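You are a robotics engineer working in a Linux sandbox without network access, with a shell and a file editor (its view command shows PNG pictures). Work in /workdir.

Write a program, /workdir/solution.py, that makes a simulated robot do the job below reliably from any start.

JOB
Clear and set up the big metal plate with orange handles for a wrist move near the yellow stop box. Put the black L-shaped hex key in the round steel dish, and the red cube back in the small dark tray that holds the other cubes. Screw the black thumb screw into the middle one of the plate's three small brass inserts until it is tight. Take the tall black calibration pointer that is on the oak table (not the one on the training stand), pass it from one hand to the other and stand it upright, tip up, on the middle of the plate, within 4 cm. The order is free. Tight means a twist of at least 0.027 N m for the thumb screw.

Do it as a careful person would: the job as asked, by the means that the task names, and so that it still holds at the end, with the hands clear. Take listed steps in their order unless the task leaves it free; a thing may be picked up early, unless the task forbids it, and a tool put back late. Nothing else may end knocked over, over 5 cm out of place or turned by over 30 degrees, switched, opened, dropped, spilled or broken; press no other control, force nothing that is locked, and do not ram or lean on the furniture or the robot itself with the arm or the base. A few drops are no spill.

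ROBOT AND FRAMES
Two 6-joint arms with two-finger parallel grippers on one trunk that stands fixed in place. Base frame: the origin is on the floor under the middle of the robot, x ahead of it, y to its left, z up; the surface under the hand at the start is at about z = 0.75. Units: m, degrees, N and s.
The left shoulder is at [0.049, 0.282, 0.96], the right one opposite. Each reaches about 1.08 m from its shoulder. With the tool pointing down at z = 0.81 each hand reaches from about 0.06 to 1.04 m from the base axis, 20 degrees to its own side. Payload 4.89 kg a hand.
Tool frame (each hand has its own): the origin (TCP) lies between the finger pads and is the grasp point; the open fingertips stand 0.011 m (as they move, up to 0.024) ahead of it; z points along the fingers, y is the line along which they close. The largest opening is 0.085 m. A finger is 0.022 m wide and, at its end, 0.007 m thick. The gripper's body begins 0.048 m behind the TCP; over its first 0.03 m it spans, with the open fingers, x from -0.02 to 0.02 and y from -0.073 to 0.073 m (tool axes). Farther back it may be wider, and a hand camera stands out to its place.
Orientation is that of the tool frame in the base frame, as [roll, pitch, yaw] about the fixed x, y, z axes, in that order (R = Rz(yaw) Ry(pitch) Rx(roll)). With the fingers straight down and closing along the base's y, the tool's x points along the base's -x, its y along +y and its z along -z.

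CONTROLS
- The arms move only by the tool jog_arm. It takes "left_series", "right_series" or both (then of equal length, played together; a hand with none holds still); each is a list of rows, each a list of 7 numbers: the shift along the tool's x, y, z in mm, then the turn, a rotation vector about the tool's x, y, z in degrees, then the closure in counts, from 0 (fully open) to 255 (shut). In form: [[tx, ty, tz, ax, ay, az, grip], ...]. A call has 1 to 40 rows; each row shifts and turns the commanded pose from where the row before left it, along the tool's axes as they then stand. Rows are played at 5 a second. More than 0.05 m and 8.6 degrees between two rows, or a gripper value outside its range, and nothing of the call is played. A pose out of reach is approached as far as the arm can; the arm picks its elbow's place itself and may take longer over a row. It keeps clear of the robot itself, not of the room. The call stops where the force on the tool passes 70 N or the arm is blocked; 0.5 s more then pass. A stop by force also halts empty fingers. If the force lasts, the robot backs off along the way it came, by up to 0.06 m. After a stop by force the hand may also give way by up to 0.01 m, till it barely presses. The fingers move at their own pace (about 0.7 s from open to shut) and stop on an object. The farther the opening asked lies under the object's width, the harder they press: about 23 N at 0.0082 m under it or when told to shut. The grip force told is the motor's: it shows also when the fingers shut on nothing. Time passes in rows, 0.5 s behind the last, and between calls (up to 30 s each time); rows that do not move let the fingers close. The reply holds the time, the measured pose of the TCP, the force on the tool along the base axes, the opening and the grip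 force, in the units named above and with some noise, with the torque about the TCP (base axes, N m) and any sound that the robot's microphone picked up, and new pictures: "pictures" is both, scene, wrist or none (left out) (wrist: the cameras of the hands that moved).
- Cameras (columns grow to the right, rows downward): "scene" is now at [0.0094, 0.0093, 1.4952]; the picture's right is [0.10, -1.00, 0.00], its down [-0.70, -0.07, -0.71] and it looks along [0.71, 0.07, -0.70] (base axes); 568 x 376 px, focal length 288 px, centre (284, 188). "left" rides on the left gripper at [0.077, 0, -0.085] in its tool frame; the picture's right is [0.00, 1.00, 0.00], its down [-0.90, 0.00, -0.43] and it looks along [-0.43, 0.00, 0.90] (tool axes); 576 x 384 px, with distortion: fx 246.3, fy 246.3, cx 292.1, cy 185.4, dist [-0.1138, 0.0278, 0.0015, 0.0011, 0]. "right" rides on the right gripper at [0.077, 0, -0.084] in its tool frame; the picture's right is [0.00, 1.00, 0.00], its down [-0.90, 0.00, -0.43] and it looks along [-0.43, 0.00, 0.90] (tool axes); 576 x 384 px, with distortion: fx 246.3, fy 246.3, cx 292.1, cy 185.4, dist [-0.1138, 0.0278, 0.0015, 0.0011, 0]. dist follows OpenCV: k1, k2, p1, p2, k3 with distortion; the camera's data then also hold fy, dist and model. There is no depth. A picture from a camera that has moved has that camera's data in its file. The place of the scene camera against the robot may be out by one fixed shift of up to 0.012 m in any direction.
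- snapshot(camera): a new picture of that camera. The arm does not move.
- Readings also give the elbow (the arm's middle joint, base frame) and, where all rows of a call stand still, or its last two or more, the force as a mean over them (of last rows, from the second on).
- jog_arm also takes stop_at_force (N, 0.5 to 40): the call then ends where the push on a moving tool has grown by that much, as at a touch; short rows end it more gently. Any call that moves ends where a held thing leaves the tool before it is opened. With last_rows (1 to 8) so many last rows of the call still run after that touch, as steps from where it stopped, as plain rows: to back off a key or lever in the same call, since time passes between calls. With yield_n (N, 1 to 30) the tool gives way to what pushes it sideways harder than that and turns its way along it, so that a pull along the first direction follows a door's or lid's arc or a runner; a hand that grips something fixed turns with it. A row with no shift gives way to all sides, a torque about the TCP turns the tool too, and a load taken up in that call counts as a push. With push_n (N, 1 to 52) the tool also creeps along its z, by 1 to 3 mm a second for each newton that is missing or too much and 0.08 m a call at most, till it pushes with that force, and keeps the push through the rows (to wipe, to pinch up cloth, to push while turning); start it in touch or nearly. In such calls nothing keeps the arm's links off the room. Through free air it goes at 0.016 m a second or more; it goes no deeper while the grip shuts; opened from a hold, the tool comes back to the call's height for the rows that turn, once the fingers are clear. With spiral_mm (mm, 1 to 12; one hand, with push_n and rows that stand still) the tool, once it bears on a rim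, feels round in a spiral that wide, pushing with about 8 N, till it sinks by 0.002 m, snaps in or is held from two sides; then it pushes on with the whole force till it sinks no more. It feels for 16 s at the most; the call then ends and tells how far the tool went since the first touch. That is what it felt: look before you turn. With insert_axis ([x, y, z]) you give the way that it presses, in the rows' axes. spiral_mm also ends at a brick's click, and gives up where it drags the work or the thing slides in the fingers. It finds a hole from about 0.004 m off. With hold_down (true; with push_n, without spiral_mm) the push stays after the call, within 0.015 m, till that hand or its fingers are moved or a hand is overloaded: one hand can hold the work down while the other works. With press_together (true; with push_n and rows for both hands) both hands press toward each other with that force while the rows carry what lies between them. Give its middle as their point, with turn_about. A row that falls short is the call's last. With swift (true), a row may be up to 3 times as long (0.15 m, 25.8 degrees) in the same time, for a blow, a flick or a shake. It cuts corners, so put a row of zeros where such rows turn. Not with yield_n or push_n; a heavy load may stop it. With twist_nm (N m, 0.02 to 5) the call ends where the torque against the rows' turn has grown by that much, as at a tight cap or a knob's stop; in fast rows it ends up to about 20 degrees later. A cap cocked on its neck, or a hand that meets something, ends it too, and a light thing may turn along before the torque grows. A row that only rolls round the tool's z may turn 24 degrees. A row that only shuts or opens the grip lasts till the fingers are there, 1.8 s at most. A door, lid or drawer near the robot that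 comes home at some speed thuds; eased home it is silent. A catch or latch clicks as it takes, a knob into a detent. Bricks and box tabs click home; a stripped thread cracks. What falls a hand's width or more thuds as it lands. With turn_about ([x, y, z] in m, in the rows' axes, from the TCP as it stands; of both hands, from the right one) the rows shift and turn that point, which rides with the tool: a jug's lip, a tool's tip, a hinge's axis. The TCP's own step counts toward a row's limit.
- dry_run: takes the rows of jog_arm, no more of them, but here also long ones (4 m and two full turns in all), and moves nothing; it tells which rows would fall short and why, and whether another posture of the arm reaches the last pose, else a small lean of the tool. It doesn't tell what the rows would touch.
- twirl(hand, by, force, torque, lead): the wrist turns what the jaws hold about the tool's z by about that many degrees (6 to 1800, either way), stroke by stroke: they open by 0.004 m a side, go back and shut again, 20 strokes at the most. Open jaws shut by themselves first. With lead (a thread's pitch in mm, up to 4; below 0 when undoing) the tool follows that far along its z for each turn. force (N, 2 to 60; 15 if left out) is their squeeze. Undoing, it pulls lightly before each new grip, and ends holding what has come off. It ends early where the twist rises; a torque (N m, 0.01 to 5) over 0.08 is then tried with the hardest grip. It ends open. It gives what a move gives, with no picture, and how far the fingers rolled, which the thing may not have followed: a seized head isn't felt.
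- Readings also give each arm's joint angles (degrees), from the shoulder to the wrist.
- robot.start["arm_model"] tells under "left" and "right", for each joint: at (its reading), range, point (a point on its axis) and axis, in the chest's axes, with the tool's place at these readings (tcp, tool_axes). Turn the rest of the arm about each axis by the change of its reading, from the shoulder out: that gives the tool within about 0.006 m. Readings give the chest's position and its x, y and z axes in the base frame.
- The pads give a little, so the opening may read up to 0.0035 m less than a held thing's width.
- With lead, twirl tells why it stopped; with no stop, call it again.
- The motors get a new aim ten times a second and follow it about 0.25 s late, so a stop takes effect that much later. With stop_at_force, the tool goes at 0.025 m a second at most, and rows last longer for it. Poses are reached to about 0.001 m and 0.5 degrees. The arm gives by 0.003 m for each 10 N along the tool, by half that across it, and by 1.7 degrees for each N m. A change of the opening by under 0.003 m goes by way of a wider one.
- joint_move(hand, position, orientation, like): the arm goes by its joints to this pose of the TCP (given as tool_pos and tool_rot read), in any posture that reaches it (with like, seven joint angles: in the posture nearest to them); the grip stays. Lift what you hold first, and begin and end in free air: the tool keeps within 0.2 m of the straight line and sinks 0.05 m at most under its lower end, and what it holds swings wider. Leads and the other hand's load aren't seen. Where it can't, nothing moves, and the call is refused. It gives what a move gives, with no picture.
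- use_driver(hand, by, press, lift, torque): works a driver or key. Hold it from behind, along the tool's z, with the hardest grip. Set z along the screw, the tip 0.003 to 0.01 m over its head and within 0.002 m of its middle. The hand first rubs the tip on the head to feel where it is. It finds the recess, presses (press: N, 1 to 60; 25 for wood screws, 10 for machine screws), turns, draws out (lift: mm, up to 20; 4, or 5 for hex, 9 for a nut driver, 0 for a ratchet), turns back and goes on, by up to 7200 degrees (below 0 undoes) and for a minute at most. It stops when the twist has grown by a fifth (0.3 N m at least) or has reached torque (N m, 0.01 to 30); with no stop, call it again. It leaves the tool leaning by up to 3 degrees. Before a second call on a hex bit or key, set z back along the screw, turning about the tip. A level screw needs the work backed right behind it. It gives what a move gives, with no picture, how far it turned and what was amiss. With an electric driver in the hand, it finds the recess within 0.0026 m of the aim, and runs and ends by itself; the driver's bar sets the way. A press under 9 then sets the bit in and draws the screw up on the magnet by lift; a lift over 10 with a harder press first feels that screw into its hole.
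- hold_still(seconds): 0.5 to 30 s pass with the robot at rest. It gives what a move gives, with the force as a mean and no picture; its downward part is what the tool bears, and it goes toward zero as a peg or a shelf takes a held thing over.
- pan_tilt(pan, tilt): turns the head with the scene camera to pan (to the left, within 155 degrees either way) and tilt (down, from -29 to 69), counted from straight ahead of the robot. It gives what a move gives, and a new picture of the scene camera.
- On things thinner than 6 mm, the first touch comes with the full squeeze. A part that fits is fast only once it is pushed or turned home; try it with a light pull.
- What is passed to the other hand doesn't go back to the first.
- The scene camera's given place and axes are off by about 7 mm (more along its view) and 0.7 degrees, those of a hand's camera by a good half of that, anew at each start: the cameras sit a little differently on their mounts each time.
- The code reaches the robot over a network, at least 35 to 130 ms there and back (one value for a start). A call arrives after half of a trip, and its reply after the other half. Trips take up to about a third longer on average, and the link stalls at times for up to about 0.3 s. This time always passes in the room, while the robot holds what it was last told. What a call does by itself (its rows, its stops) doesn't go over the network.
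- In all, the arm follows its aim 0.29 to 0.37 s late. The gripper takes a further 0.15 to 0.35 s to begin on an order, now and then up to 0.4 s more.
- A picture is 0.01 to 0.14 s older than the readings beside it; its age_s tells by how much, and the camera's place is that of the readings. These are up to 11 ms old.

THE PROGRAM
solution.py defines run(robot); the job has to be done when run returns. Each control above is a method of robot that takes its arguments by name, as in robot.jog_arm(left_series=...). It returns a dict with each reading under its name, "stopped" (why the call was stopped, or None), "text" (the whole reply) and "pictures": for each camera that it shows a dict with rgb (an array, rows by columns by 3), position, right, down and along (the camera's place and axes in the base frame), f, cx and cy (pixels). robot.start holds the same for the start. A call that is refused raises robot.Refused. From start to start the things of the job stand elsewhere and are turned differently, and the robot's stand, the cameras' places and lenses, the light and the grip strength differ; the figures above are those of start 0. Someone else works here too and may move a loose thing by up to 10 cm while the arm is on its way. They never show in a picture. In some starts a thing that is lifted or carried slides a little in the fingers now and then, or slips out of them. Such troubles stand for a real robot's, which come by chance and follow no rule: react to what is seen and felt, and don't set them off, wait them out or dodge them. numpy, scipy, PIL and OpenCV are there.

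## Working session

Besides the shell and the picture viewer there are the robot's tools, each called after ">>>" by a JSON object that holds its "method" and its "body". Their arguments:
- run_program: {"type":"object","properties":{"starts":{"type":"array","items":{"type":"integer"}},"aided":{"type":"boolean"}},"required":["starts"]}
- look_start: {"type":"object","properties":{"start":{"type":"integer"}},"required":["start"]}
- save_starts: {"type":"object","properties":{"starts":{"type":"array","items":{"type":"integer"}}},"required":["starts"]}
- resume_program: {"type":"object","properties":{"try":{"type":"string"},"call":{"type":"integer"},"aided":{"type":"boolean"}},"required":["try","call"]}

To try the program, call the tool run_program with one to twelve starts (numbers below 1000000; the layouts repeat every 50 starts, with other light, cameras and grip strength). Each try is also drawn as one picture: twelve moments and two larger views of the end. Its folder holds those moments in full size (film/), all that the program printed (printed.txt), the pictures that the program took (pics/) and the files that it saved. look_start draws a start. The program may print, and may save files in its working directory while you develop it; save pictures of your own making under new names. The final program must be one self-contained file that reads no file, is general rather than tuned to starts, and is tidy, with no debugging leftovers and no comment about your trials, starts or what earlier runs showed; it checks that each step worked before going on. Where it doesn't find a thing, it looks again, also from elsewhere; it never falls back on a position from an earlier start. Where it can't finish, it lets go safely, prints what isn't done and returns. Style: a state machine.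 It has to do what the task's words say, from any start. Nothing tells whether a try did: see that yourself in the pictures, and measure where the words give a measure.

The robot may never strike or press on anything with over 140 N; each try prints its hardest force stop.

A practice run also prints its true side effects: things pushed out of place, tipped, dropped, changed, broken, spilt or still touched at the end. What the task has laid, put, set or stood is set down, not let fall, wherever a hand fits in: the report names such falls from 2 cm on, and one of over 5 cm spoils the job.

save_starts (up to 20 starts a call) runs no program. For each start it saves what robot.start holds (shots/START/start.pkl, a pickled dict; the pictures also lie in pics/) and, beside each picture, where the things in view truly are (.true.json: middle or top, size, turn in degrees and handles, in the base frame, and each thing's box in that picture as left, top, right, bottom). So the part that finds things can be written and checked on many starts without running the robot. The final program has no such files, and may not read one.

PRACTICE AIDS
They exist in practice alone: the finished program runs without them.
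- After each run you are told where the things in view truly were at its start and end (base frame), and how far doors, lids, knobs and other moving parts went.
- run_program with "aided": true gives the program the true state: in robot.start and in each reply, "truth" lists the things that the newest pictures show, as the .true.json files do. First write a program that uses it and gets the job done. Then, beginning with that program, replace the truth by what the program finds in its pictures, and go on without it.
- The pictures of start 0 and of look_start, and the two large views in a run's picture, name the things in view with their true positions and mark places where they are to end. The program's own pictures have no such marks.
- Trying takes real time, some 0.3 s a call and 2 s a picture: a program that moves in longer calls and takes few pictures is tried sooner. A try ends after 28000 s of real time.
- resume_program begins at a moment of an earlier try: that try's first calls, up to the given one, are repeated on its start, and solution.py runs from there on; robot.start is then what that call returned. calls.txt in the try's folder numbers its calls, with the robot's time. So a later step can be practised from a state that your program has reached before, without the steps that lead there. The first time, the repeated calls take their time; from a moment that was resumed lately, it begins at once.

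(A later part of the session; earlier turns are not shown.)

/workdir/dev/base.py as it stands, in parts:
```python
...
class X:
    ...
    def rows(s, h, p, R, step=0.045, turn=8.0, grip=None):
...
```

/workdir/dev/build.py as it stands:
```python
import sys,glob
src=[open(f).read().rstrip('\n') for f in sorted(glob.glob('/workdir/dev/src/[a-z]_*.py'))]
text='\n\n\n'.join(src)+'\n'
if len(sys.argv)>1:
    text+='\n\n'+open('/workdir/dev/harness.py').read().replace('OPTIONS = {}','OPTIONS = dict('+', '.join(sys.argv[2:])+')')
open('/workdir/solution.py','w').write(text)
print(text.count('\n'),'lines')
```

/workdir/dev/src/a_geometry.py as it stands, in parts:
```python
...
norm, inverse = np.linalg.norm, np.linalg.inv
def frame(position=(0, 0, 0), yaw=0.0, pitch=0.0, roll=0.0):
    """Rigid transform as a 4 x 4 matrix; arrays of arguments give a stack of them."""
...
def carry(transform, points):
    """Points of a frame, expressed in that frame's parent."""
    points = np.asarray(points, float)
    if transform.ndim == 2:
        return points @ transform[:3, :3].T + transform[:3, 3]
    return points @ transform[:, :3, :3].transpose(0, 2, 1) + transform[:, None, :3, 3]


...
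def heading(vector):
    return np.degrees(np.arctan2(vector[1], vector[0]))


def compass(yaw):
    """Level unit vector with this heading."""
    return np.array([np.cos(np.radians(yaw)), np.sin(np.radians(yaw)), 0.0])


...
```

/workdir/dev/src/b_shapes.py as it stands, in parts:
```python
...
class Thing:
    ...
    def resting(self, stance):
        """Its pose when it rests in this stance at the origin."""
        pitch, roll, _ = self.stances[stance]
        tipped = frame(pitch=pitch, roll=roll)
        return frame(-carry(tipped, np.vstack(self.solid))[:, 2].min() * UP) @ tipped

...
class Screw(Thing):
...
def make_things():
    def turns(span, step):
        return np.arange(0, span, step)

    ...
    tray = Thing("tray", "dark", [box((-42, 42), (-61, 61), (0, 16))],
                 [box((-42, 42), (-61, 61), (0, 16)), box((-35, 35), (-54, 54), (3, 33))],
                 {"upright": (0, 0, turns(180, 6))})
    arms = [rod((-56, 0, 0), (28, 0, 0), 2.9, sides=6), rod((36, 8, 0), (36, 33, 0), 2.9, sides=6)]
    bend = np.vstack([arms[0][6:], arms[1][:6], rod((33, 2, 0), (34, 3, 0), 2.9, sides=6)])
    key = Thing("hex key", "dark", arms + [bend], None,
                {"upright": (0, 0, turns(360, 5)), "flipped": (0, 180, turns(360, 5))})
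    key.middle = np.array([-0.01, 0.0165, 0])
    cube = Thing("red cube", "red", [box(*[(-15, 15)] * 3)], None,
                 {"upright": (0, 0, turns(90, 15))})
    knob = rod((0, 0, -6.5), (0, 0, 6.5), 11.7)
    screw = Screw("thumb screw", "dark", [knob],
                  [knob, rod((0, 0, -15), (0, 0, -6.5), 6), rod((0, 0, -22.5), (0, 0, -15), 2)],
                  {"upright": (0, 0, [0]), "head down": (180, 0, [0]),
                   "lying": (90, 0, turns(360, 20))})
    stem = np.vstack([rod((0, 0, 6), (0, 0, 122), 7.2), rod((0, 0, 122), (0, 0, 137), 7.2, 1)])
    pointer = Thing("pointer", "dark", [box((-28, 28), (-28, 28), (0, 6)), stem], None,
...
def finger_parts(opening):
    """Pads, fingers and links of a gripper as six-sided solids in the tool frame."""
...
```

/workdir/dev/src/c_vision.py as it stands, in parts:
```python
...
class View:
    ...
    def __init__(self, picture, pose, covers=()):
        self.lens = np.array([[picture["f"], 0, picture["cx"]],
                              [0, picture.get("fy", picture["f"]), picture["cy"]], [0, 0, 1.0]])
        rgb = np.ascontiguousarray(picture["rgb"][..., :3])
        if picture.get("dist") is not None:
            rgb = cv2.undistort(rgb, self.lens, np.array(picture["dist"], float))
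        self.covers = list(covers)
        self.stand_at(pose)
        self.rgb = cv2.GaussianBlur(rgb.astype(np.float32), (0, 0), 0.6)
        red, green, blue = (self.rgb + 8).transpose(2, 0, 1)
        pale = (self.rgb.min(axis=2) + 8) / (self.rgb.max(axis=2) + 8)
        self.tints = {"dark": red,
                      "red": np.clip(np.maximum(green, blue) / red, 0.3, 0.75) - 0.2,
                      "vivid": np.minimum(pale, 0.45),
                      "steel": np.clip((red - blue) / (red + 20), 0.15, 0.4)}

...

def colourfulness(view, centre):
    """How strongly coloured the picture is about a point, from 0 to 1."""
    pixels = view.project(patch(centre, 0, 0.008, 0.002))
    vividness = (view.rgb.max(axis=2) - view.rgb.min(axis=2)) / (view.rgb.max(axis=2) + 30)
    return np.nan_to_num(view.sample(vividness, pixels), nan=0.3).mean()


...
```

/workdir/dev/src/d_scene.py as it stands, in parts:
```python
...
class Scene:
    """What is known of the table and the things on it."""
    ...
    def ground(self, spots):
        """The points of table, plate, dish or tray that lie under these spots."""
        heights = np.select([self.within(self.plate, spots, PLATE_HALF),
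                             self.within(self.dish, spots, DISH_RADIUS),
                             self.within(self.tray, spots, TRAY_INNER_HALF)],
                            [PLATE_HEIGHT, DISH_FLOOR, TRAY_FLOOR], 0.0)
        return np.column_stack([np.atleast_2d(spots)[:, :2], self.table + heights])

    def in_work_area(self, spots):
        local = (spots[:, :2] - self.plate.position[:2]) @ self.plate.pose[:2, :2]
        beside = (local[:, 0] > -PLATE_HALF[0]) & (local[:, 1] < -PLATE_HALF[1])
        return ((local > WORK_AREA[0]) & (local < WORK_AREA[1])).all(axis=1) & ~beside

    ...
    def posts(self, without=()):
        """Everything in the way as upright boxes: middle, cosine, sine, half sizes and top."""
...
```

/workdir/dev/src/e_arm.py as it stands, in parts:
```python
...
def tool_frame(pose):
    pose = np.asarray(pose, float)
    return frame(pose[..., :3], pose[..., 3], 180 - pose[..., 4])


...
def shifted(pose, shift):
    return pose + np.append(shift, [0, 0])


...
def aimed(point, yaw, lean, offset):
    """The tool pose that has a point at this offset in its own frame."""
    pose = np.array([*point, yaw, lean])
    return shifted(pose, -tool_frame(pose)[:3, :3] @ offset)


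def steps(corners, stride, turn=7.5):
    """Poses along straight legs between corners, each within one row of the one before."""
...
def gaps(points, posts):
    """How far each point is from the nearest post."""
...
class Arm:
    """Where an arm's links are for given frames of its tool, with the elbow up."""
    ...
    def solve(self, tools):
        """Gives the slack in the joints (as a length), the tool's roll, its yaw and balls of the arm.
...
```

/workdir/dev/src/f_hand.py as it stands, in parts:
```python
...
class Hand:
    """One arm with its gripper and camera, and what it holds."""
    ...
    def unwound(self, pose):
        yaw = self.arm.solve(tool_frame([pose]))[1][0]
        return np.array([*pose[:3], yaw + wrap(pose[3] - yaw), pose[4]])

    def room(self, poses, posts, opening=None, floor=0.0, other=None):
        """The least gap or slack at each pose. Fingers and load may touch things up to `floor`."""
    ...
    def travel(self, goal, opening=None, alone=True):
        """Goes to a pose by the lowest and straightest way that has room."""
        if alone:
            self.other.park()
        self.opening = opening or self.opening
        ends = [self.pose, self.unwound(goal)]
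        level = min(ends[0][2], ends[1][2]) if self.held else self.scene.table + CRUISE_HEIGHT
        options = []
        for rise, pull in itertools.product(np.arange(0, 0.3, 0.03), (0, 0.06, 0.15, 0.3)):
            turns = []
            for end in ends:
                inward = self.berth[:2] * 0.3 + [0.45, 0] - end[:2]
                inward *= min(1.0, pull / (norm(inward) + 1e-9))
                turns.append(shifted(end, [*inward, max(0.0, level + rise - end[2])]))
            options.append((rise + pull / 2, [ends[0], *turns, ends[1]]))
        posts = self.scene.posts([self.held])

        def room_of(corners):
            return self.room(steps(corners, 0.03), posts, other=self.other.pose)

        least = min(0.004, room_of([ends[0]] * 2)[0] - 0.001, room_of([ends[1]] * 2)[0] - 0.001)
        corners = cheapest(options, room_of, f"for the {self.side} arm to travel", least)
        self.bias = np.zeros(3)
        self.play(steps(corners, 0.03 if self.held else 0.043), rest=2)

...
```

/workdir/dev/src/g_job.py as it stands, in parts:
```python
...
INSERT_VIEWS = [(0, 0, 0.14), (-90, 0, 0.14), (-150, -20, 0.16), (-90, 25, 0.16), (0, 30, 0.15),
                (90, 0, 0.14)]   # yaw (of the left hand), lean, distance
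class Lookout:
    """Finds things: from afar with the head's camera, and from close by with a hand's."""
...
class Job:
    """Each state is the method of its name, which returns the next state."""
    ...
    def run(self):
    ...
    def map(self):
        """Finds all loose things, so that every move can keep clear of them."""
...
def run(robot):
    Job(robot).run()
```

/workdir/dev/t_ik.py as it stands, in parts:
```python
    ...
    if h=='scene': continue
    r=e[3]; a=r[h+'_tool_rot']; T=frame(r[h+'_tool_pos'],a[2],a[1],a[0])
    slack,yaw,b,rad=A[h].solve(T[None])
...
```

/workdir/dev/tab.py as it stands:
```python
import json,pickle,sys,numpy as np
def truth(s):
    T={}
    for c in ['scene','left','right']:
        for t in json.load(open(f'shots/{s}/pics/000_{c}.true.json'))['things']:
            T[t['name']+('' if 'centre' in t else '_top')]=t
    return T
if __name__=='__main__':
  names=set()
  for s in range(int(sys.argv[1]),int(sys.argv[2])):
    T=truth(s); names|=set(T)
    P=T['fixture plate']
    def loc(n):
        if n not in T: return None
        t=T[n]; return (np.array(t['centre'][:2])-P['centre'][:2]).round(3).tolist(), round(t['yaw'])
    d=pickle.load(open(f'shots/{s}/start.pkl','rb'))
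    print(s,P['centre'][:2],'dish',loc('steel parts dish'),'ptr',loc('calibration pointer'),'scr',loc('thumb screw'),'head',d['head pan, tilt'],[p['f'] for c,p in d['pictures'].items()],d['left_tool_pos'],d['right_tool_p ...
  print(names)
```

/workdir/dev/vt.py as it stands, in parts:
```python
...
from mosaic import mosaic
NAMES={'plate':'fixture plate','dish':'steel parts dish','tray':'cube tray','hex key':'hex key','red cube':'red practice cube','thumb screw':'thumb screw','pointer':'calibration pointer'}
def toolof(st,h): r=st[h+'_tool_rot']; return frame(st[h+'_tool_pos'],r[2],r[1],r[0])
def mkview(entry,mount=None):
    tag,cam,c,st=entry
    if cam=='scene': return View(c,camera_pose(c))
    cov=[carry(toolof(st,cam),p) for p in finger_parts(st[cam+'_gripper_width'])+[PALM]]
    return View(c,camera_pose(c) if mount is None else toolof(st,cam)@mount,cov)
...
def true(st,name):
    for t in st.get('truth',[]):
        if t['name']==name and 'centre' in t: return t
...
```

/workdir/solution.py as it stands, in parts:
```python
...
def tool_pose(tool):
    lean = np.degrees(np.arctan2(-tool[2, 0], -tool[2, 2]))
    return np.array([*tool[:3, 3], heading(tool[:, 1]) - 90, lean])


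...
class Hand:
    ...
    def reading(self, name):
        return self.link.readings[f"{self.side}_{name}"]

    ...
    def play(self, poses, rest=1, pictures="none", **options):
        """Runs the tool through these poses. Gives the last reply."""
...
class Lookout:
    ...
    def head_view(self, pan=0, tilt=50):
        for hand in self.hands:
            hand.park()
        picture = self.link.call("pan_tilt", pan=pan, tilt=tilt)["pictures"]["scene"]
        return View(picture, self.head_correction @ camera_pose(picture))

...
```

```bash
cd /workdir/dev; cat > mock.py <<'EOF'
import pickle,json,sys,time,glob,collections
exec('\n'.join(open(f).read() for f in sorted(glob.glob('/workdir/dev/src/[a-z]_*.py'))))
from tab import truth
import os; os.chdir('/workdir')
np.set_printoptions(precision=3,suppress=True,linewidth=170)
NAMES={'plate':'fixture plate','dish':'steel parts dish','tray':'cube tray','hex key':'hex key','red cube':'red practice cube','thumb screw':'thumb screw','pointer':'calibration pointer'}
class Mock:
    class Refused(Exception): pass
    def __init__(s,n,seed,move,drop):
        s.start=pickle.load(open(f'shots/{n}/start.pkl','rb')); s.W=W=Scene(); T=truth(n); s.rng=np.random.default_rng(seed); s.move,s.drop=move,drop
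        P=np.array([*T['fixture plate']['centre'][:2],.75]); W.plate.pose=frame(P)
        def put(t,xy,yaw): t.pose=frame(W.ground(np.array(xy))[0],yaw)@t.resting('upright')
        put(W.key,P[:2]+[-.052,-.16],-90); put(W.cube,P[:2]+[-.057,0],0); put(W.screw,P[:2]+[-.457,.03],0)
        put(W.pointer,T.get('calibration pointer',{'centre':P+[-.5,-.2,0]})['centre'][:2],20); put(W.tray,P[:2]+[-.345,.195],0); put(W.dish,T['steel parts dish']['centre'][:2],0)
        s.T={h:frame(s.start[h+'_tool_pos'],*s.start[h+'_tool_rot'][::-1]) for h in('left','right')}; s.w={h:.085 for h in s.T}; s.held={h:None for h in s.T}; s.t=0; s.calls=s.pics=0; s.turns=0; s.log=[]
    def reply(s,stopped=None,pics=()):
        r={'stopped':stopped,'pictures':{p:s.start['pictures'][p] for p in pics}}; s.calls+=1; s.pics+=len(pics); s.t+=0.6
        for h,T in s.T.items():
            r[h+'_tool_pos']=T[:3,3].copy(); r[h+'_tool_rot']=Rotation.from_matrix(T[:3,:3]).as_euler('xyz',degrees=True); r[h+'_gripper_width']=s.w[h]
        return r
    def scatter(s,t,radius,stance,turn):
        for _ in range(200):
            p=s.W.ground(t.position+s.rng.uniform(0.3,1)*radius*compass(s.rng.uniform(0,360)))[0]
            pose=frame(p,s.rng.uniform(0,360) if turn else heading(t.pose[:,0]))@t.resting(stance); pts=carry(pose,np.vstack(t.solid)); posts=s.W.posts([t])
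            if gaps(pts,posts[posts[:,-1]>p[2]+.002]).min()>0.008 and np.ptp(s.W.ground(pts)[:,2])==0 and s.W.in_work_area(pts).all(): t.pose,t.stance=pose,stance; return
            radius*=1.01
    def rest(s,t):
        up=t.pose[2,:3]; t.stance=max(t.stances,key=lambda k:t.resting(k)[2,:3]@up)
    def jog_arm(s,pictures=None,stop_at_force=None,twist_nm=None,left_series=None,right_series=None,**kw):
        h='left' if left_series else 'right'; rows=left_series or right_series; assert 1<=len(rows)<=40
        if twist_nm: return s.reply('twist')
        for r in rows:
            assert norm(r[:3])<=50 and norm(r[3:6])<=8.6,r
            D=np.eye(4); D[:3,3]=np.array(r[:3])/1000; D[:3,:3]=Rotation.from_rotvec(r[3:6],degrees=True).as_matrix(); old=s.T[h]; s.T[h]=T=old@D; s.t+=.2
            w=.085*(1-r[6]/255); H=s.held[h]
            if H and w>H[2]+.002:
                s.held[h]=None; s.rest(H[0]); H=None
            if not H:
                for t,wd in ((s.W.key,.0055),(s.W.cube,.03),(s.W.screw,.0234),(s.W.pointer,.0144)):
                    pts=np.vstack([np.linspace(p[:len(p)//2].mean(0),p[len(p)//2:].mean(0),25) for p in t.seen]); q=carry(inverse(T)@t.pose,pts)
                    if w<wd<=s.w[h] and ((abs(q[:,0])<.016)&(abs(q[:,1])<.008)&(q[:,2]<.034)&(q[:,2]>-.02)).any(): H=s.held[h]=(t,inverse(T)@t.pose,wd)
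            s.w[h]=max(w,H[2]) if H else w
            if H and H[0] is s.W.screw and s.turns and stop_at_force and T[2,3]>old[2,3]: s.T[h]=old; return s.reply('force')
            pts=np.vstack(H[0].solid)@H[1][:3,:3].T+H[1][:3,3] if H else np.vstack(finger_parts(s.w[h])); pts=carry(T,pts)
            depth=(s.W.ground(pts)[:,2]-pts[:,2]).max()
            if s.turns and s.w[h]<.01 and norm((T[:3,3]-s.W.insert)[:2])<.01: depth+=.022
            if stop_at_force and depth>0 and T[2,3]<old[2,3]:
                T[2,3]+=depth
                if H: H[0].pose=T@H[1]
                return s.reply('force')
            if depth>.002 and not(H and H[0] is s.W.key and 0): s.log.append(f'GROUND {depth:.3f}')
            if H: H[0].pose=T@H[1]
            if H and not s.held['left' if h=='right' else 'right'] and norm(r[:3])>8 and s.rng.random()<s.drop:
                s.held[h]=None; s.w[h]=0; s.scatter(H[0],.08,s.rng.choice(list(H[0].stances)),True); s.log.append(f'drop {H[0].name} {H[0].stance} {H[0].position}'); return s.reply('left the tool')
        r=s.reply(pics=[h] if pictures=='wrist' else [])
        if len(rows)==4 and s.held[h] and s.held[h][0] is s.W.screw and norm(rows[0][:3])<3.1: r[h+'_tool_pos'][:2]=s.spot
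        elif 'push_n' in kw: s.spot=s.T[h][:2,3].copy()
        return r
    def pan_tilt(s,**k): return s.reply(pics=['scene'])
    def hold_still(s,seconds): s.t+=seconds; return s.reply()
    def twirl(s,**k): s.turns+=1; s.t+=60; return s.reply('twist' if s.turns>3 else None)
def trial(n,seed=0,move=0,drop=0,verbose=False):
    M=Mock(n,seed,move,drop); true={t.name:t for t in M.W.things}
    if move:
        for t in (M.W.key,M.W.cube,M.W.screw,M.W.pointer): M.scatter(t,.1,'upright',seed%2)
    def spot(self,view,t,near,radius):
        if norm((true[t.name].position-near)[:2])>radius: return False
        t.pose,t.stance=true[t.name].pose.copy(),true[t.name].stance; return True
    Scene.spot=spot; Scene.track=lambda self,view,t: spot(self,view,t,t.position,.01)
    globals()['View']=lambda *a:type('V',(),{'pose':np.eye(4),'stand_at':lambda *a:0})(); globals()['colourfulness']=lambda v,top:0.0 if carry(inverse(true['tray'].pose),top)[:2]@[1,-1]<-.05 else .6
    def cal(self):
        for hand in self.hands:
            k=0
            for yaw,lean,d in INSERT_VIEWS:
                pose=aimed(self.scene.insert,yaw*hand.arm.sign,lean,[0.01,0,d])
                if hand.room([pose],self.scene.posts())[0]>=.005: hand.travel(pose); k+=1
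            if k<5: M.log.append(f'cal {hand.side} {k}')
    Lookout.calibrate=cal
    J=Job(M); globals()['print']=lambda *a:M.log.append(' '.join(map(str,a)))
    take=Hand.take; let=Hand.let_go
    def tk(self,t,g,p): M.log.append(f'{self.side[0]}:{t.name[-5:]} {self.pose[3]:.0f}/{self.pose[4]:.0f}'+('*' if g.cost else '')); return take(self,t,g,p)
    def lg(self): M.log.append(f'>{self.pose[3]:.0f}/{self.pose[4]:.0f}'); return let(self)
    Hand.take,Hand.let_go=tk,lg; t0=time.time()
    try: J.run()
    finally: Hand.take,Hand.let_go=take,let; del globals()['print']; print(n,seed,f't={M.t:.0f} calls={M.calls} pics={M.pics} cpu={time.time()-t0:.0f}',' | '.join(M.log))
if __name__=='__main__':
    a=sys.argv
    for n in range(int(a[1]),int(a[2])): trial(n%20,n,int(a[3]),float(a[4]))
EOF
python3 mock.py 0 3 0 0
```

```text
0 0 t=9108 calls=1988 pics=89 cpu=9 r:x key 90/0 | >80/0 | l: cube 0/12 | >0/12 | r:inter 80/30 | l:inter 90/-55 | HAND_OVER: the left hand missed the pointer | l:inter 90/-55 | HAND_OVER: the left hand missed the pointer | l:inter 90/-55 | HAND_OVER: the left hand missed the pointer | l:inter 90/-55 | HAND_OVER: the left hand missed the pointer | l:inter 90/-55 | HAND_OVER: the left hand missed the pointer | l:inter 90/-55 | HAND_OVER: the left hand missed the pointer | l:inter 90/-55 | HAND_OVER: the left hand missed the pointer | l:inter 90/-55 | HAND_OVER: the left hand missed the pointer | l:inter 90/-55 | HAND_OVER: the left hand missed the pointer | l:inter 90/-55 | HAND_OVER: the left hand missed the pointer | l:inter 90/-55 | HAND_OVER: the left hand missed the pointer | l:inter 90/-55 | HAND_OVER: the left hand missed the pointer | l:inter 90/-55 | HAND_OVER: the left hand missed the pointer | l:inter 90/-55 | HAND_OVER: the left hand missed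 the pointer | >90/30 | l:screw -40/0 | >-40/0 | l:screw -45/0 | TIGHTEN: the screw does not get tight | l:screw -45/0 | TIGHTEN: the screw does not get tight | l:screw -45/0 | TIGHTEN: the screw does not get tight | l:screw -45/0 | TIGHTEN: the screw does not get tight | l:screw -45/0 | TIGHTEN: the screw does not get tight | l:screw -45/0 | TIGHTEN: the screw does not get tight | l:screw -45/0 | TIGHTEN: the screw does not get tight | l:screw -45/0 | TIGHTEN: the screw does not get tight | l:screw -45/0 | TIGHTEN: the screw does not get tight | l:screw -45/0 | TIGHTEN: the screw does not get tight | l:screw -45/0 | TIGHTEN: the screw does not get tight | l:screw -45/0 | TIGHTEN: the screw does not get tight | l:screw -45/0 | TIGHTEN: the screw does not get tight | Not done: pointer, thumb screw
1 1 t=9110 calls=1988 pics=89 cpu=9 r:x key 90/0 | >80/0 | l: cube -0/12 | >0/12 | l:inter -80/30 | r:inter -90/-55 | HAND_OVER: the right hand missed the pointer | r:inter -90/-55 | HAND_OVER: the right hand missed the pointer | r:inter -90/-55 | HAND_OVER: the right hand missed the pointer | r:inter -90/-55 | HAND_OVER: the right hand missed the pointer | r:inter -90/-55 | HAND_OVER: the right hand missed the pointer | r:inter -90/-55 | HAND_OVER: the right hand missed the pointer | r:inter -90/-55 | HAND_OVER: the right hand missed the pointer | r:inter -90/-55 | HAND_OVER: the right hand missed the pointer | r:inter -90/-55 | HAND_OVER: the right hand missed the pointer | r:inter -90/-55 | HAND_OVER: the right hand missed the pointer | r:inter -90/-55 | HAND_OVER: the right hand missed the pointer | r:inter -90/-55 | HAND_OVER: the right hand missed the pointer | r:inter -90/-55 | HAND_OVER: the right hand missed the pointer | r:inter -90/-55 | HAND_OVER: the right hand missed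 the pointer | >-90/30 | l:screw -40/0 | >-40/0 | l:screw -45/0 | TIGHTEN: the screw does not get tight | l:screw -45/0 | TIGHTEN: the screw does not get tight | l:screw -45/0 | TIGHTEN: the screw does not get tight | l:screw -45/0 | TIGHTEN: the screw does not get tight | l:screw -45/0 | TIGHTEN: the screw does not get tight | l:screw -45/0 | TIGHTEN: the screw does not get tight | l:screw -45/0 | TIGHTEN: the screw does not get tight | l:screw -45/0 | TIGHTEN: the screw does not get tight | l:screw -45/0 | TIGHTEN: the screw does not get tight | l:screw -45/0 | TIGHTEN: the screw does not get tight | l:screw -45/0 | TIGHTEN: the screw does not get tight | l:screw -45/0 | TIGHTEN: the screw does not get tight | l:screw -45/0 | TIGHTEN: the screw does not get tight | Not done: pointer, thumb screw
2 2 t=9101 calls=1988 pics=89 cpu=7 r:x key 90/12 | >80/12 | l: cube -0/12 | >0/12 | l:inter -60/30 | r:inter -90/-55 | HAND_OVER: the right hand missed the pointer | r:inter -90/-55 | HAND_OVER: the right hand missed the pointer | r:inter -90/-55 | HAND_OVER: the right hand missed the pointer | r:inter -90/-55 | HAND_OVER: the right hand missed the pointer | r:inter -90/-55 | HAND_OVER: the right hand missed the pointer | r:inter -90/-55 | HAND_OVER: the right hand missed the pointer | r:inter -90/-55 | HAND_OVER: the right hand missed the pointer | r:inter -90/-55 | HAND_OVER: the right hand missed the pointer | r:inter -90/-55 | HAND_OVER: the right hand missed the pointer | r:inter -90/-55 | HAND_OVER: the right hand missed the pointer | r:inter -90/-55 | HAND_OVER: the right hand missed the pointer | r:inter -90/-55 | HAND_OVER: the right hand missed the pointer | r:inter -90/-55 | HAND_OVER: the right hand missed the pointer | r:inter -90/-55 | HAND_OVER: the right hand missed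 the pointer | >-90/30 | l:screw -40/0 | >-40/0 | l:screw -45/0 | TIGHTEN: the screw does not get tight | l:screw -45/0 | TIGHTEN: the screw does not get tight | l:screw -45/0 | TIGHTEN: the screw does not get tight | l:screw -45/0 | TIGHTEN: the screw does not get tight | l:screw -45/0 | TIGHTEN: the screw does not get tight | l:screw -45/0 | TIGHTEN: the screw does not get tight | l:screw -45/0 | TIGHTEN: the screw does not get tight | l:screw -45/0 | TIGHTEN: the screw does not get tight | l:screw -45/0 | TIGHTEN: the screw does not get tight | l:screw -45/0 | TIGHTEN: the screw does not get tight | l:screw -45/0 | TIGHTEN: the screw does not get tight | l:screw -45/0 | TIGHTEN: the screw does not get tight | l:screw -45/0 | TIGHTEN: the screw does not get tight | Not done: pointer, thumb screw
```

```bash
cd /workdir/dev; python3 - <<'EOF'
s=open('mock.py').read()
s=s.replace("for p in t.seen]); q=","for p in (t.seen if t is not s.W.pointer else [t.seen[1][:40]])]); q=").replace("q[:,2]<.034","q[:,2]<.0305")
open('mock.py','w').write(s)
EOF
python3 mock.py 0 20 0 0 | cut -c1-420
```

```text
0 0 t=594 calls=197 pics=41 cpu=12 r:x key 90/0 | >80/0 | l: cube 0/12 | >0/12 | r:inter 80/30 | l:inter 90/-55 | >90/30 | PLACE: no room for the left arm to travel | PLACE: no room for the left arm to travel | PLACE: no room for the left arm to travel | PLACE: no room for the left arm to travel | PLACE: no room for the left arm to travel | PLACE: no room for the left arm to travel | PLACE: no room for the left arm t
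1 1 t=604 calls=199 pics=41 cpu=11 r:x key 90/0 | >80/0 | l: cube -0/12 | >0/12 | l:inter -80/30 | r:inter -90/-55 | >-90/30 | PLACE: no room for the right arm to travel | PLACE: no room for the right arm to travel | PLACE: no room for the right arm to travel | PLACE: no room for the right arm to travel | PLACE: no room for the right arm to travel | PLACE: no room for the right arm to travel | PLACE: no room for the 
2 2 t=583 calls=199 pics=41 cpu=11 r:x key 90/12 | >80/12 | l: cube -0/12 | >0/12 | l:inter -60/30 | r:inter -90/-55 | >-90/30 | PLACE: no room for the right arm to travel | PLACE: no room for the right arm to travel | PLACE: no room for the right arm to travel | PLACE: no room for the right arm to travel | PLACE: no room for the right arm to travel | PLACE: no room for the right arm to travel | PLACE: no room for th
3 3 t=593 calls=199 pics=41 cpu=9 r:x key 90/0 | >80/0 | l: cube -0/12 | >0/12 | l:inter -60/30 | r:inter -90/-55 | >-90/30 | PLACE: no room for the right arm to travel | PLACE: no room for the right arm to travel | PLACE: no room for the right arm to travel | PLACE: no room for the right arm to travel | PLACE: no room for the right arm to travel | PLACE: no room for the right arm to travel | PLACE: no room for the r
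4 4 t=595 calls=199 pics=42 cpu=3 cal left 4 | r:x key 90/0 | >-60/0 | l: cube 0/0 | >0/-0 | r:inter 40/30 | l:inter 90/-55 | >90/30 | >80/-55 | l:screw -60/15 | >-100/15 | r:screw 45/0 | All done.
5 5 t=584 calls=197 pics=41 cpu=13 r:x key 90/12 | >80/12 | l: cube -0/12 | >-0/12 | l:inter -20/30 | r:inter -90/-55 | >-90/30 | PLACE: no room for the right arm to travel | PLACE: no room for the right arm to travel | PLACE: no room for the right arm to travel | PLACE: no room for the right arm to travel | PLACE: no room for the right arm to travel | PLACE: no room for the right arm to travel | PLACE: no room for t
6 6 t=578 calls=190 pics=39 cpu=16 r:x key 90/12 | >80/12 | l: cube 0/24 | >-0/24 | l:inter -40/30 | r:inter -90/-55 | >-90/30 | PLACE: no room for the right arm to travel | PLACE: no room for the right arm to travel | PLACE: no room for the right arm to travel | PLACE: no room for the right arm to travel | PLACE: no room for the right arm to travel | PLACE: no room for the right arm to travel | PLACE: no room for th
7 7 t=590 calls=198 pics=41 cpu=12 r:x key 90/0 | >80/0 | l: cube -0/12 | >-0/12 | r:inter 60/30 | l:inter 90/-55 | >90/30 | PLACE: no room for the left arm to travel | PLACE: no room for the left arm to travel | PLACE: no room for the left arm to travel | PLACE: no room for the left arm to travel | PLACE: no room for the left arm to travel | PLACE: no room for the left arm to travel | PLACE: no room for the left arm
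8 8 t=581 calls=198 pics=41 cpu=11 r:x key 90/0 | >20/-0 | l: cube -0/0 | >0/-0 | l:inter -60/30 | r:inter -90/-55 | >-90/30 | PLACE: no room for the right arm to travel | PLACE: no room for the right arm to travel | PLACE: no room for the right arm to travel | PLACE: no room for the right arm to travel | PLACE: no room for the right arm to travel | PLACE: no room for the right arm to travel | PLACE: no room for the 
9 9 t=602 calls=199 pics=41 cpu=10 r:x key 90/0 | >80/0 | l: cube 0/12 | >0/12 | r:inter 100/30 | l:inter 90/-55 | >90/30 | PLACE: no room for the left arm to travel | PLACE: no room for the left arm to travel | PLACE: no room for the left arm to travel | PLACE: no room for the left arm to travel | PLACE: no room for the left arm to travel | PLACE: no room for the left arm to travel | PLACE: no room for the left arm 
10 10 t=593 calls=199 pics=41 cpu=11 r:x key 90/0 | >80/0 | l: cube 0/0 | >0/-0 | l:inter -60/30 | r:inter -90/-55 | >-90/30 | PLACE: no room for the right arm to travel | PLACE: no room for the right arm to travel | PLACE: no room for the right arm to travel | PLACE: no room for the right arm to travel | PLACE: no room for the right arm to travel | PLACE: no room for the right arm to travel | PLACE: no room for the Traceback (most recent call last):
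  File "/workdir/dev/mock.py", line 88, in <module>
    for n in range(int(a[1]),int(a[2])): trial(n%20,n,int(a[3]),float(a[4]))
                                         ~~~~~^^^^^^^^^^^^^^^^^^^^^^^^^^^^^^
  File "/workdir/dev/mock.py", line 63, in trial
    M=Mock(n,seed,move,drop); true={t.name:t for t in M.W.things}
  File "/workdir/dev/mock.py", line 14, in __init__
    put(W.pointer,T.get('calibration pointer',{'centre':P+[-.5,-.2,0]})['centre'][:2],20); put(W.tray,P[:2]+[-.345,.195],0); put(W.dish,T['steel parts dish']['centre'][:2],0)
                                                                                                                                        ~^^^^^^^^^^^^^^^^^^^^
KeyError: 'steel parts dish'
```

```bash
cd /workdir/dev; sed -i "s/T\['steel parts dish'\]\['centre'\]/T.get('steel parts dish',{'centre':P+[-.4,-.08,0]})['centre']/" mock.py; cat > t1.py <<'EOF'
from mock import *
import mock,builtins
tr=Hand.travel
def t2(self,goal,*a,**k):
    try: return tr(self,goal,*a,**k)
    except Setback:
        g=self.unwound(goal); builtins.print(self.side,self.pose,g); P=steps([self.pose,g],.03); sl,yaw,b,r=self.arm.solve(tool_frame(P)); builtins.print(sl,'\n',yaw,'\n',self.room(P,self.scene.posts([self.held]))); sys.exit()
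Hand.travel=t2
trial(int(sys.argv[1]))
EOF
python3 t1.py 0; python3 t1.py 1
```

```text
left [  0.48   -0.08    0.864  90.    -55.   ] [   0.907    0.04     0.877 -140.     -55.   ]
[ 0.039  0.035  0.036  0.04   0.048  0.058  0.068  0.078  0.082  0.032 -0.013 -0.054 -0.089 -0.119 -0.144 -0.163 -0.177 -0.186 -0.189 -0.186 -0.178 -0.165 -0.146 -0.121
 -0.092 -0.06  -0.026  0.005  0.031  0.033  0.037] 
 [  90.634   77.341   63.932   51.427   40.346   30.739   22.407   15.093    8.557    2.607   -2.907   -8.101  -13.065  -17.872  -22.585  -27.261  -31.956  -36.732
  -41.659  -46.823  -52.331  -58.325  -64.988  -72.551  -81.284  -91.441 -103.122 -116.049 -129.433 -142.191 -153.447] 
 [ 0.032  0.033  0.033  0.034  0.034  0.035  0.035  0.035  0.036  0.032 -0.013 -0.054 -0.089 -0.119 -0.144 -0.163 -0.177 -0.186 -0.189 -0.186 -0.178 -0.165 -0.146 -0.121
 -0.092 -0.06  -0.026  0.005  0.029  0.031  0.033]
0 0 t=241 calls=118 pics=29 cpu=3 r:x key 90/0 | >80/0 | l: cube 0/12 | >0/12 | r:inter 80/30 | l:inter 90/-55 | >90/30
right [  0.4   -0.     0.85 -90.   -55.  ] [  0.907   0.04    0.877 160.    -55.   ]
[ 0.036  0.035  0.038  0.044  0.052  0.06   0.07   0.079  0.088  0.096  0.097  0.051  0.01  -0.027 -0.059 -0.086 -0.107 -0.124 -0.136 -0.142 -0.143 -0.138 -0.129 -0.114
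 -0.094 -0.07  -0.043 -0.015  0.01   0.03   0.033  0.037  0.043  0.05 ] 
 [-86.726 -73.692 -61.205 -49.814 -39.69  -30.751 -22.819 -15.697  -9.214  -3.227   2.376   7.686  12.774  17.702  22.522  27.282  32.032  36.822  41.71   46.764  52.069
  57.734  63.902  70.752  78.509  87.427  97.721 109.436 122.247 135.375 147.825 158.822 168.061 175.616] 
 [ 0.025  0.027  0.02   0.021  0.022  0.023  0.034  0.037  0.04   0.037  0.043  0.045  0.01  -0.027 -0.059 -0.086 -0.107 -0.124 -0.136 -0.142 -0.143 -0.138 -0.129 -0.114
 -0.094 -0.07  -0.043 -0.015  0.01   0.023  0.025  0.026  0.028  0.03 ]
1 0 t=235 calls=117 pics=29 cpu=3 r:x key 90/0 | >80/0 | l: cube -0/12 | >0/12 | l:inter -80/30 | r:inter -90/-55 | >-90/30
```

```bash
cd /workdir/dev; python3 - <<'EOF'
p='src/f_hand.py'; s=open(p).read()
s=s.replace('''            turns = []
            for end in ends:
                inward = self.berth[:2] * 0.3 + [0.45, 0] - end[:2]
                inward *= min(1.0, pull / (norm(inward) + 1e-9))
                turns.append(shifted(end, [*inward, max(0.0, level + rise - end[2])]))
            options.append((rise + pull / 2, [ends[0], *turns, ends[1]]))
''','''            bends = []
            for end in ends:
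                inward = [0.55, 0.15 * self.arm.sign] - end[:2]
                inward *= min(1.0, pull / (norm(inward) + 1e-9))
                bends.append(shifted(end, [*inward, max(0.0, level + rise - end[2])]))
            for cost, turning in ((0, []), (0.02, [np.append(bends[0][:3], bends[1][3:])]),
                                  (0.02, [np.append(bends[1][:3], bends[0][3:])])):
                options.append((rise + pull / 2 + cost, [ends[0], bends[0], *turning, bends[1], ends[1]]))
''')
open(p,'w').write(s)
EOF
(python3 mock.py 0 10 0 0 > o1.txt &  python3 mock.py 10 20 0 0 > o2.txt; wait); cat o1.txt o2.txt | cut -c1-420
```

```text
0 0 t=596 calls=197 pics=41 cpu=29 r:x key 90/0 | >80/0 | l: cube 0/12 | >0/12 | r:inter 80/30 | l:inter 90/-55 | >90/30 | PLACE: no room for the left arm to travel | PLACE: no room for the left arm to travel | PLACE: no room for the left arm to travel | PLACE: no room for the left arm to travel | PLACE: no room for the left arm to travel | PLACE: no room for the left arm to travel | PLACE: no room for the left arm t
1 1 t=604 calls=199 pics=41 cpu=28 r:x key 90/0 | >80/0 | l: cube -0/12 | >0/12 | l:inter -80/30 | r:inter -90/-55 | >-90/30 | PLACE: no room for the right arm to travel | PLACE: no room for the right arm to travel | PLACE: no room for the right arm to travel | PLACE: no room for the right arm to travel | PLACE: no room for the right arm to travel | PLACE: no room for the right arm to travel | PLACE: no room for the 
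2 2 t=585 calls=199 pics=41 cpu=34 r:x key 90/12 | >80/12 | l: cube -0/12 | >0/12 | l:inter -60/30 | r:inter -90/-55 | >-90/30 | PLACE: no room for the right arm to travel | PLACE: no room for the right arm to travel | PLACE: no room for the right arm to travel | PLACE: no room for the right arm to travel | PLACE: no room for the right arm to travel | PLACE: no room for the right arm to travel | PLACE: no room for th
3 3 t=593 calls=199 pics=41 cpu=50 r:x key 90/0 | >80/0 | l: cube -0/12 | >0/12 | l:inter -60/30 | r:inter -90/-55 | >-90/30 | PLACE: no room for the right arm to travel | PLACE: no room for the right arm to travel | PLACE: no room for the right arm to travel | PLACE: no room for the right arm to travel | PLACE: no room for the right arm to travel | PLACE: no room for the right arm to travel | PLACE: no room for the 
4 4 t=596 calls=199 pics=42 cpu=13 cal left 4 | r:x key 90/0 | >-60/0 | l: cube 0/0 | >-0/-0 | r:inter 40/30 | l:inter 90/-55 | >90/30 | >80/-55 | l:screw -60/15 | >-100/15 | r:screw 45/0 | All done.
5 5 t=587 calls=197 pics=41 cpu=46 r:x key 90/12 | >80/12 | l: cube -0/12 | >-0/12 | l:inter -20/30 | r:inter -90/-55 | >-90/30 | PLACE: no room for the right arm to travel | PLACE: no room for the right arm to travel | PLACE: no room for the right arm to travel | PLACE: no room for the right arm to travel | PLACE: no room for the right arm to travel | PLACE: no room for the right arm to travel | PLACE: no room for t
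6 6 t=578 calls=190 pics=39 cpu=67 r:x key 90/12 | >80/12 | l: cube 0/24 | >-0/24 | l:inter -40/30 | r:inter -90/-55 | >-90/30 | PLACE: no room for the right arm to travel | PLACE: no room for the right arm to travel | PLACE: no room for the right arm to travel | PLACE: no room for the right arm to travel | PLACE: no room for the right arm to travel | PLACE: no room for the right arm to travel | PLACE: no room for th
7 7 t=591 calls=198 pics=41 cpu=47 r:x key 90/0 | >80/0 | l: cube -0/12 | >-0/12 | r:inter 60/30 | l:inter 90/-55 | >90/30 | PLACE: no room for the left arm to travel | PLACE: no room for the left arm to travel | PLACE: no room for the left arm to travel | PLACE: no room for the left arm to travel | PLACE: no room for the left arm to travel | PLACE: no room for the left arm to travel | PLACE: no room for the left arm
8 8 t=582 calls=198 pics=41 cpu=39 r:x key 90/0 | >20/0 | l: cube -0/0 | >-0/-0 | l:inter -60/30 | r:inter -90/-55 | >-90/30 | PLACE: no room for the right arm to travel | PLACE: no room for the right arm to travel | PLACE: no room for the right arm to travel | PLACE: no room for the right arm to travel | PLACE: no room for the right arm to travel | PLACE: no room for the right arm to travel | PLACE: no room for the 
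9 9 t=604 calls=199 pics=41 cpu=47 r:x key 90/0 | >80/0 | l: cube 0/12 | >0/12 | r:inter 100/30 | l:inter 90/-55 | >90/30 | PLACE: no room for the left arm to travel | PLACE: no room for the left arm to travel | PLACE: no room for the left arm to travel | PLACE: no room for the left arm to travel | PLACE: no room for the left arm to travel | PLACE: no room for the left arm to travel | PLACE: no room for the left arm 
10 10 t=594 calls=199 pics=41 cpu=30 r:x key 90/0 | >80/0 | l: cube 0/0 | >0/-0 | l:inter -60/30 | r:inter -90/-55 | >-90/30 | PLACE: no room for the right arm to travel | PLACE: no room for the right arm to travel | PLACE: no room for the right arm to travel | PLACE: no room for the right arm to travel | PLACE: no room for the right arm to travel | PLACE: no room for the right arm to travel | PLACE: no room for the 
11 11 t=1010 calls=489 pics=102 cpu=36 r:x key 90/0 | >90/0 | r:x key 90/0 | >90/-0 | r:x key 90/0 | >90/0 | r:x key 90/0 | >90/0 | r:x key 90/0 | >90/0 | r:x key 90/0 | >90/-0 | r:x key 90/0 | >90/0 | r:x key 90/0 | >90/0 | r:x key 90/0 | >90/-0 | r:x key 90/0 | >90/-0 | r:x key 90/0 | >90/0 | r:x key 90/-0 | >90/0 | r:x key 90/0 | >90/0 | r:x key 90/0 | >90/0 | l: cube 0/0 | >-0/-0 | l:inter -60/30 | GROUND 0.014 |
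12 12 t=593 calls=201 pics=42 cpu=6 r:x key 90/12 | >80/12 | l: cube -0/12 | >0/12 | l:inter -40/30 | r:inter -90/-55 | >-90/30 | >-140/-55 | l:screw -40/0 | >-40/0 | l:screw -45/0 | All done.
13 13 t=591 calls=199 pics=41 cpu=33 r:x key 90/0 | >80/0 | l: cube 0/0 | >-0/-0 | l:inter -40/30 | r:inter -90/-55 | >-90/30 | PLACE: no room for the right arm to travel | PLACE: no room for the right arm to travel | PLACE: no room for the right arm to travel | PLACE: no room for the right arm to travel | PLACE: no room for the right arm to travel | PLACE: no room for the right arm to travel | PLACE: no room for the
14 14 t=597 calls=199 pics=41 cpu=57 r:x key 90/0 | >80/0 | l: cube 0/0 | >-0/-0 | l:inter -40/30 | r:inter -90/-55 | >-90/30 | PLACE: no room for the right arm to travel | PLACE: no room for the right arm to travel | PLACE: no room for the right arm to travel | PLACE: no room for the right arm to travel | PLACE: no room for the right arm to travel | PLACE: no room for the right arm to travel | PLACE: no room for the
15 15 t=591 calls=198 pics=41 cpu=45 r:x key 90/0 | >-20/0 | l: cube 0/12 | >-0/12 | r:inter 80/30 | l:inter 90/-55 | >90/30 | PLACE: no room for the left arm to travel | PLACE: no room for the left arm to travel | PLACE: no room for the left arm to travel | PLACE: no room for the left arm to travel | PLACE: no room for the left arm to travel | PLACE: no room for the left arm to travel | PLACE: no room for the left a
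16 16 t=577 calls=190 pics=39 cpu=66 r:x key 90/12 | >80/12 | l: cube 0/24 | >0/24 | l:inter -60/30 | r:inter -90/-55 | >-90/30 | PLACE: no room for the right arm to travel | PLACE: no room for the right arm to travel | PLACE: no room for the right arm to travel | PLACE: no room for the right arm to travel | PLACE: no room for the right arm to travel | PLACE: no room for the right arm to travel | PLACE: no room for t
17 17 t=592 calls=197 pics=41 cpu=44 r:x key 90/0 | >80/0 | l: cube 0/12 | >0/12 | l:inter -40/30 | r:inter -90/-55 | >-90/30 | PLACE: no room for the right arm to travel | PLACE: no room for the right arm to travel | PLACE: no room for the right arm to travel | PLACE: no room for the right arm to travel | PLACE: no room for the right arm to travel | PLACE: no room for the right arm to travel | PLACE: no room for the
18 18 t=594 calls=201 pics=42 cpu=8 r:x key 90/12 | >80/12 | l: cube -0/12 | >-0/12 | l:inter -60/30 | r:inter -90/-55 | >-90/30 | >-140/-55 | l:screw -40/0 | >-40/0 | l:screw -45/0 | All done.
19 19 t=589 calls=199 pics=41 cpu=46 r:x key 90/12 | >80/12 | l: cube 0/12 | >-0/12 | r:inter 60/30 | l:inter 90/-55 | >90/30 | PLACE: no room for the left arm to travel | PLACE: no room for the left arm to travel | PLACE: no room for the left arm to travel | PLACE: no room for the left arm to travel | PLACE: no room for the left arm to travel | PLACE: no room for the left arm to travel | PLACE: no room for the left 
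```

```bash
cd /workdir/dev; cat > t2.py <<'EOF'
from mock import *
M=Mock(0,0,0,0); A=Arm(M.start,'left')
for xy in ([.55,.15],[.48,.2],[.48,-.08]):
  for lean in (-55,-45):
    P=[[*xy,.9,y,lean] for y in range(150,-200,-15)]
    sl,yaw,b,r=A.solve(tool_frame(P)); print(xy,lean,(sl*1000).round())
EOF
python3 t2.py
```

```text
[0.55, 0.15] -55 [ 13.  54.  54.  37.  37.  49.  66.  84.  99. 110. 110. 100.  89.  69.  52.  26.   4.  -1.  20.  32.  39.  51.  12. -22.]
[0.55, 0.15] -45 [ 17.  60.  76.  64.  62.  68.  79.  92. 103. 112. 109. 100.  90.  79.  54.  32.  16.  16.  35.  44.  51.  58.  16. -22.]
[0.48, 0.2] -55 [  7.  10.  36.  35.  43.  58.  75.  91. 104. 113. 107.  97.  86.  74.  49.  24.   3.  -1.  21.  32.  40.  47.   6. -13.]
[0.48, 0.2] -45 [ 31.  38.  64.  62.  64.  73.  85.  97. 107. 115. 107.  97.  88.  75.  52.  30.  16.  17.  35.  44.  51.  53.   9. -12.]
[0.48, -0.08] -55 [ -6.  -8.  26.  66.  48.  35.  38.  53.  71.  89. 103.  56.  26.  13.  18.  41.  36.  11.  -3.  10.  31.  36.  48.  28.]
[0.48, -0.08] -45 [ -3.  -6.  32.  75.  72.  63.  63.  71.  83.  96. 107. 104.  77.  65.  70.  64.  41.  21.  14.  26.  42.  47.  58.  35.]
```

```bash
cd /workdir; python3 dev/build.py; cat >> solution.py <<'EOF'


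def run(robot):
    J = Job(robot); J.lookout.head_view()
    h = J.hands[0]
    for xy, lean in [([.55,.15],-55),([.48,-.08],-55),([.55,.15],-62),([.55,.15],55),([.35,.1],-55),([.33,0.0],30)]:
        for y0,y1 in ((0,-200),(0,140)):
            h.play(steps([h.pose, np.array([.55,.15,1.0,h.pose[3],0]),np.array([.55,.15,1.0,0,0]),np.array([*xy,1.0,0,lean])],.04)) if h.arm.solve(tool_frame([[*xy,1.0,0,lean]]))[0][0]>0 else 0
            P=[np.array([*xy,1.0,y,lean]) for y in np.linspace(y0,y1,21)[1:]]
            aim=h.aim; rows=[]
            for p in P:
                T=tool_frame(p); c=inverse(aim)@T; aim=T
                rows.append([*(1000*c[:3,3]).tolist(),*Rotation.from_matrix(c[:3,:3]).as_rotvec(degrees=True).tolist(),0])
            print(xy,lean,y1,(h.arm.solve(tool_frame(P))[0]*1000).round().astype(int).tolist())
            print('   ',robot.dry_run(left_series=rows)['text'][:330])
    h.play(steps([h.pose,np.array([.55,.15,1.0,0,0]),np.array([.55,.15,1.0,0,-55])],.04))
    for y in range(-20,-170,-20):
        h.play(steps([h.pose,np.array([.55,.15,1.0,y,-55])],.04)); print(y,tool_pose(h.tool).round(3),h.reading('joint angles'))
    print(list(h.play([],pictures='wrist')['pictures']))
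EOF
```

```text
1459 lines
```

>>> {"method": "run_program", "body": {"starts": [0], "aided": true}}

```text
start 0: the program ran to its end; ended at 77 s after 37 calls; force stops 0; side effects: none; picture: runs/010_start0/film.png
truly, at the start (base frame, m): hex key middle [0.87, -0.13, 0.784], turned -90.0 degrees; parts dish top [0.511, -0.045, 0.764], turned -87.0 degrees; red practice cube middle [0.85, 0.04, 0.797], turned -90.0 degrees; cube tray top [0.562, 0.235, 0.752], turned -90.0 degrees; calibration pointer middle [0.381, -0.161, 0.818], turned -130.0 degrees; fixture plate middle [0.907, 0.04, 0.785], turned -90.0 degrees; yellow box stop release knob middle [0.735, 0.247, 0.874], turned to -0.0 degrees (shut 0.0, open 40.0); yellow stop box middle [0.735, 0.254, 0.823], turned -90.0 degrees; black practice cube middle [0.581, 0.235, 0.768], turned -89.0 degrees; yellow practice cube middle [0.581, 0.273, 0.768], turned -91.0 degrees; blue practice cube middle [0.543, 0.235, 0.768], turned -90.0 degrees; green practice cube middle [0.543, 0.197, 0.768], turned -88.0 degrees; cube tray middle [0.562, 0.235, 0.758], turned -90.0 degrees; thumb screw middle [0.45, 0.07, 0.764], turned -90.0 degrees; steel parts dish middle [0.511, -0.045, 0.771], turned -87.0 degrees
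truly, at the end (base frame, m): hex key middle [0.87, -0.13, 0.784], turned -90.0 degrees; parts dish top [0.511, -0.045, 0.764], turned -87.0 degrees; red practice cube middle [0.85, 0.04, 0.797], turned -90.0 degrees; cube tray top [0.562, 0.235, 0.752], turned -90.0 degrees; middle threaded brass insert middle [0.729, -0.023, 0.778], turned -90.0 degrees; calibration pointer middle [0.381, -0.161, 0.818], turned -130.0 degrees; fixture plate middle [0.907, 0.04, 0.785], turned -90.0 degrees; green practice cube middle [0.543, 0.197, 0.768], turned -88.0 degrees; yellow box stop release knob middle [0.735, 0.247, 0.874], turned to -0.0 degrees (shut 0.0, open 40.0); blue practice cube middle [0.543, 0.235, 0.768], turned -90.0 degrees; black practice cube middle [0.581, 0.235, 0.768], turned -89.0 degrees; cube tray middle [0.562, 0.235, 0.758], turned -90.0 degrees; thumb screw middle [0.45, 0.07, 0.764], turned -90.0 degrees; yellow practice cube middle [0.581, 0.273, 0.768], turned -91.0 degrees; yellow stop box middle [0.735, 0.254, 0.823], turned -90.0 degrees; steel parts dish middle [0.511, -0.045, 0.771], turned -87.0 degrees
truly, parts that move: yellow box stop release knob turns from 0 (shut) to 40 (open) degrees: -0 at the start, -0 to -0 on the way, -0 at the end
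5, 36, 41, 50, 61, 66, 46, 28, 12, -4, -19]
    left hand would fall short: row 20 (row 20: joint 6 at its end (1 is at the shoulder); short by 0.001 m and 3.0 degrees; another posture of the arm reaches the last pose)
[0.55, 0.15] -62 -200 [92, 82, 69, 53, 40, 30, 25, 15, -2, -13, -8, 12, 14, 23, 32, 43, 29, 7, -13, -13]
    left hand would fall short: row 13, 14, 15, 16, 17, 18, 19, 20 (row 13: the arm would meet the robot's body; short by 0.0 m and 4.0 degrees; another posture of the arm reaches the last pose)
[0.55, 0.15] -62 140 [114, 110, 105, 98, 91, 82, 73, 63, 53, 43, 33, 24, 17, 14, 15, 22, 34, 49, 52, 32]
    every row is in reach
[0.55, 0.15] 55 -200 [92, 108, 109, 92, 72, 54, 41, 35, 37, 44, 54, 66, 60, 43, 29, 16, 4, -7, -17, -17]
    left hand would fall short: row 19, 20 (row 19: joint 6 at its end (1 is at the shoulder); short by 0.002 m and 3.0 degrees; another posture of the arm reaches the last pose)
[0.55, 0.15] 55 140 [65, 56, 48, 41, 36, 33, 31, 30, 25, 22, 22, 25, 30, 36, 44, 41, 31, 22, 13, 5]
    every row is in reach
[0.35, 0.1] -55 -200 [113, 106, 100, 93, 83, 71, 60, 49, 33, 17, 4, -3, 2, 19, 31, 33, 39, 49, 33, 4]
    every row is in reach
[0.35, 0.1] -55 140 [108, 103, 98, 91, 85, 77, 70, 62, 55, 48, 42, 37, 35, 36, 33, 14, 1, -6, -7, -2]
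    every row is in reach
[0.33, 0.0] 30 -200 [75, 82, 90, 98, 106, 114, 111, 105, 100, 96, 94, 93, 95, 97, 101, 93, 72, 52, 33, 15]
    every row is in reach
[0.33, 0.0] 30 140 [66, 64, 62, 61, 61, 59, 57, 57, 58, 60, 63, 68, 64, 50, 37, 24, 11, -1, -13, -20]
    left hand would fall short: row 20 (row 20: joint 6 at its end (1 is at the shoulder); short by 0.002 m and 8.0 degrees; another posture of the arm reaches the last pose)
-20 [  0.551   0.15    1.    -19.882 -54.9  ] [16.3, 44.4, 0.0, 51.8, 41.4, 92.9, -2.0]
-40 [  0.552   0.151   1.    -39.882 -55.2  ] [21.5, 44.2, 0.0, 52.6, 43.0, 105.1, -10.7]
-60 [  0.55    0.151   1.    -59.882 -55.1  ] [26.3, 40.2, 0.0, 60.1, 50.2, 117.0, -20.8]
-80 [  0.551   0.15    1.    -79.728 -55.201] [30.5, 34.1, 0.0, 71.4, 62.4, 128.5, -33.4]
-100 [  0.55    0.149   1.001 -99.882 -55.3  ] [33.8, 26.6, 0.0, 86.0, 82.3, 138.7, -52.0]
-120 [   0.551    0.15     1.    -119.946  -55.   ] [35.3, 19.8, 0.0, 102.4, 114.7, 144.7, -80.7]
-140 [   0.551    0.149    1.    -139.882  -55.1  ] [34.8, 16.6, 0.0, 115.6, 152.7, 142.3, -115.2]
-160 [ 5.51000e-01  1.51000e-01  9.99000e-01 -1.59946e+02 -5.52000e+01] [30.8, 14.8, 0.0, 125.4, 182.5, 129.5, -144.9]
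['left']
```

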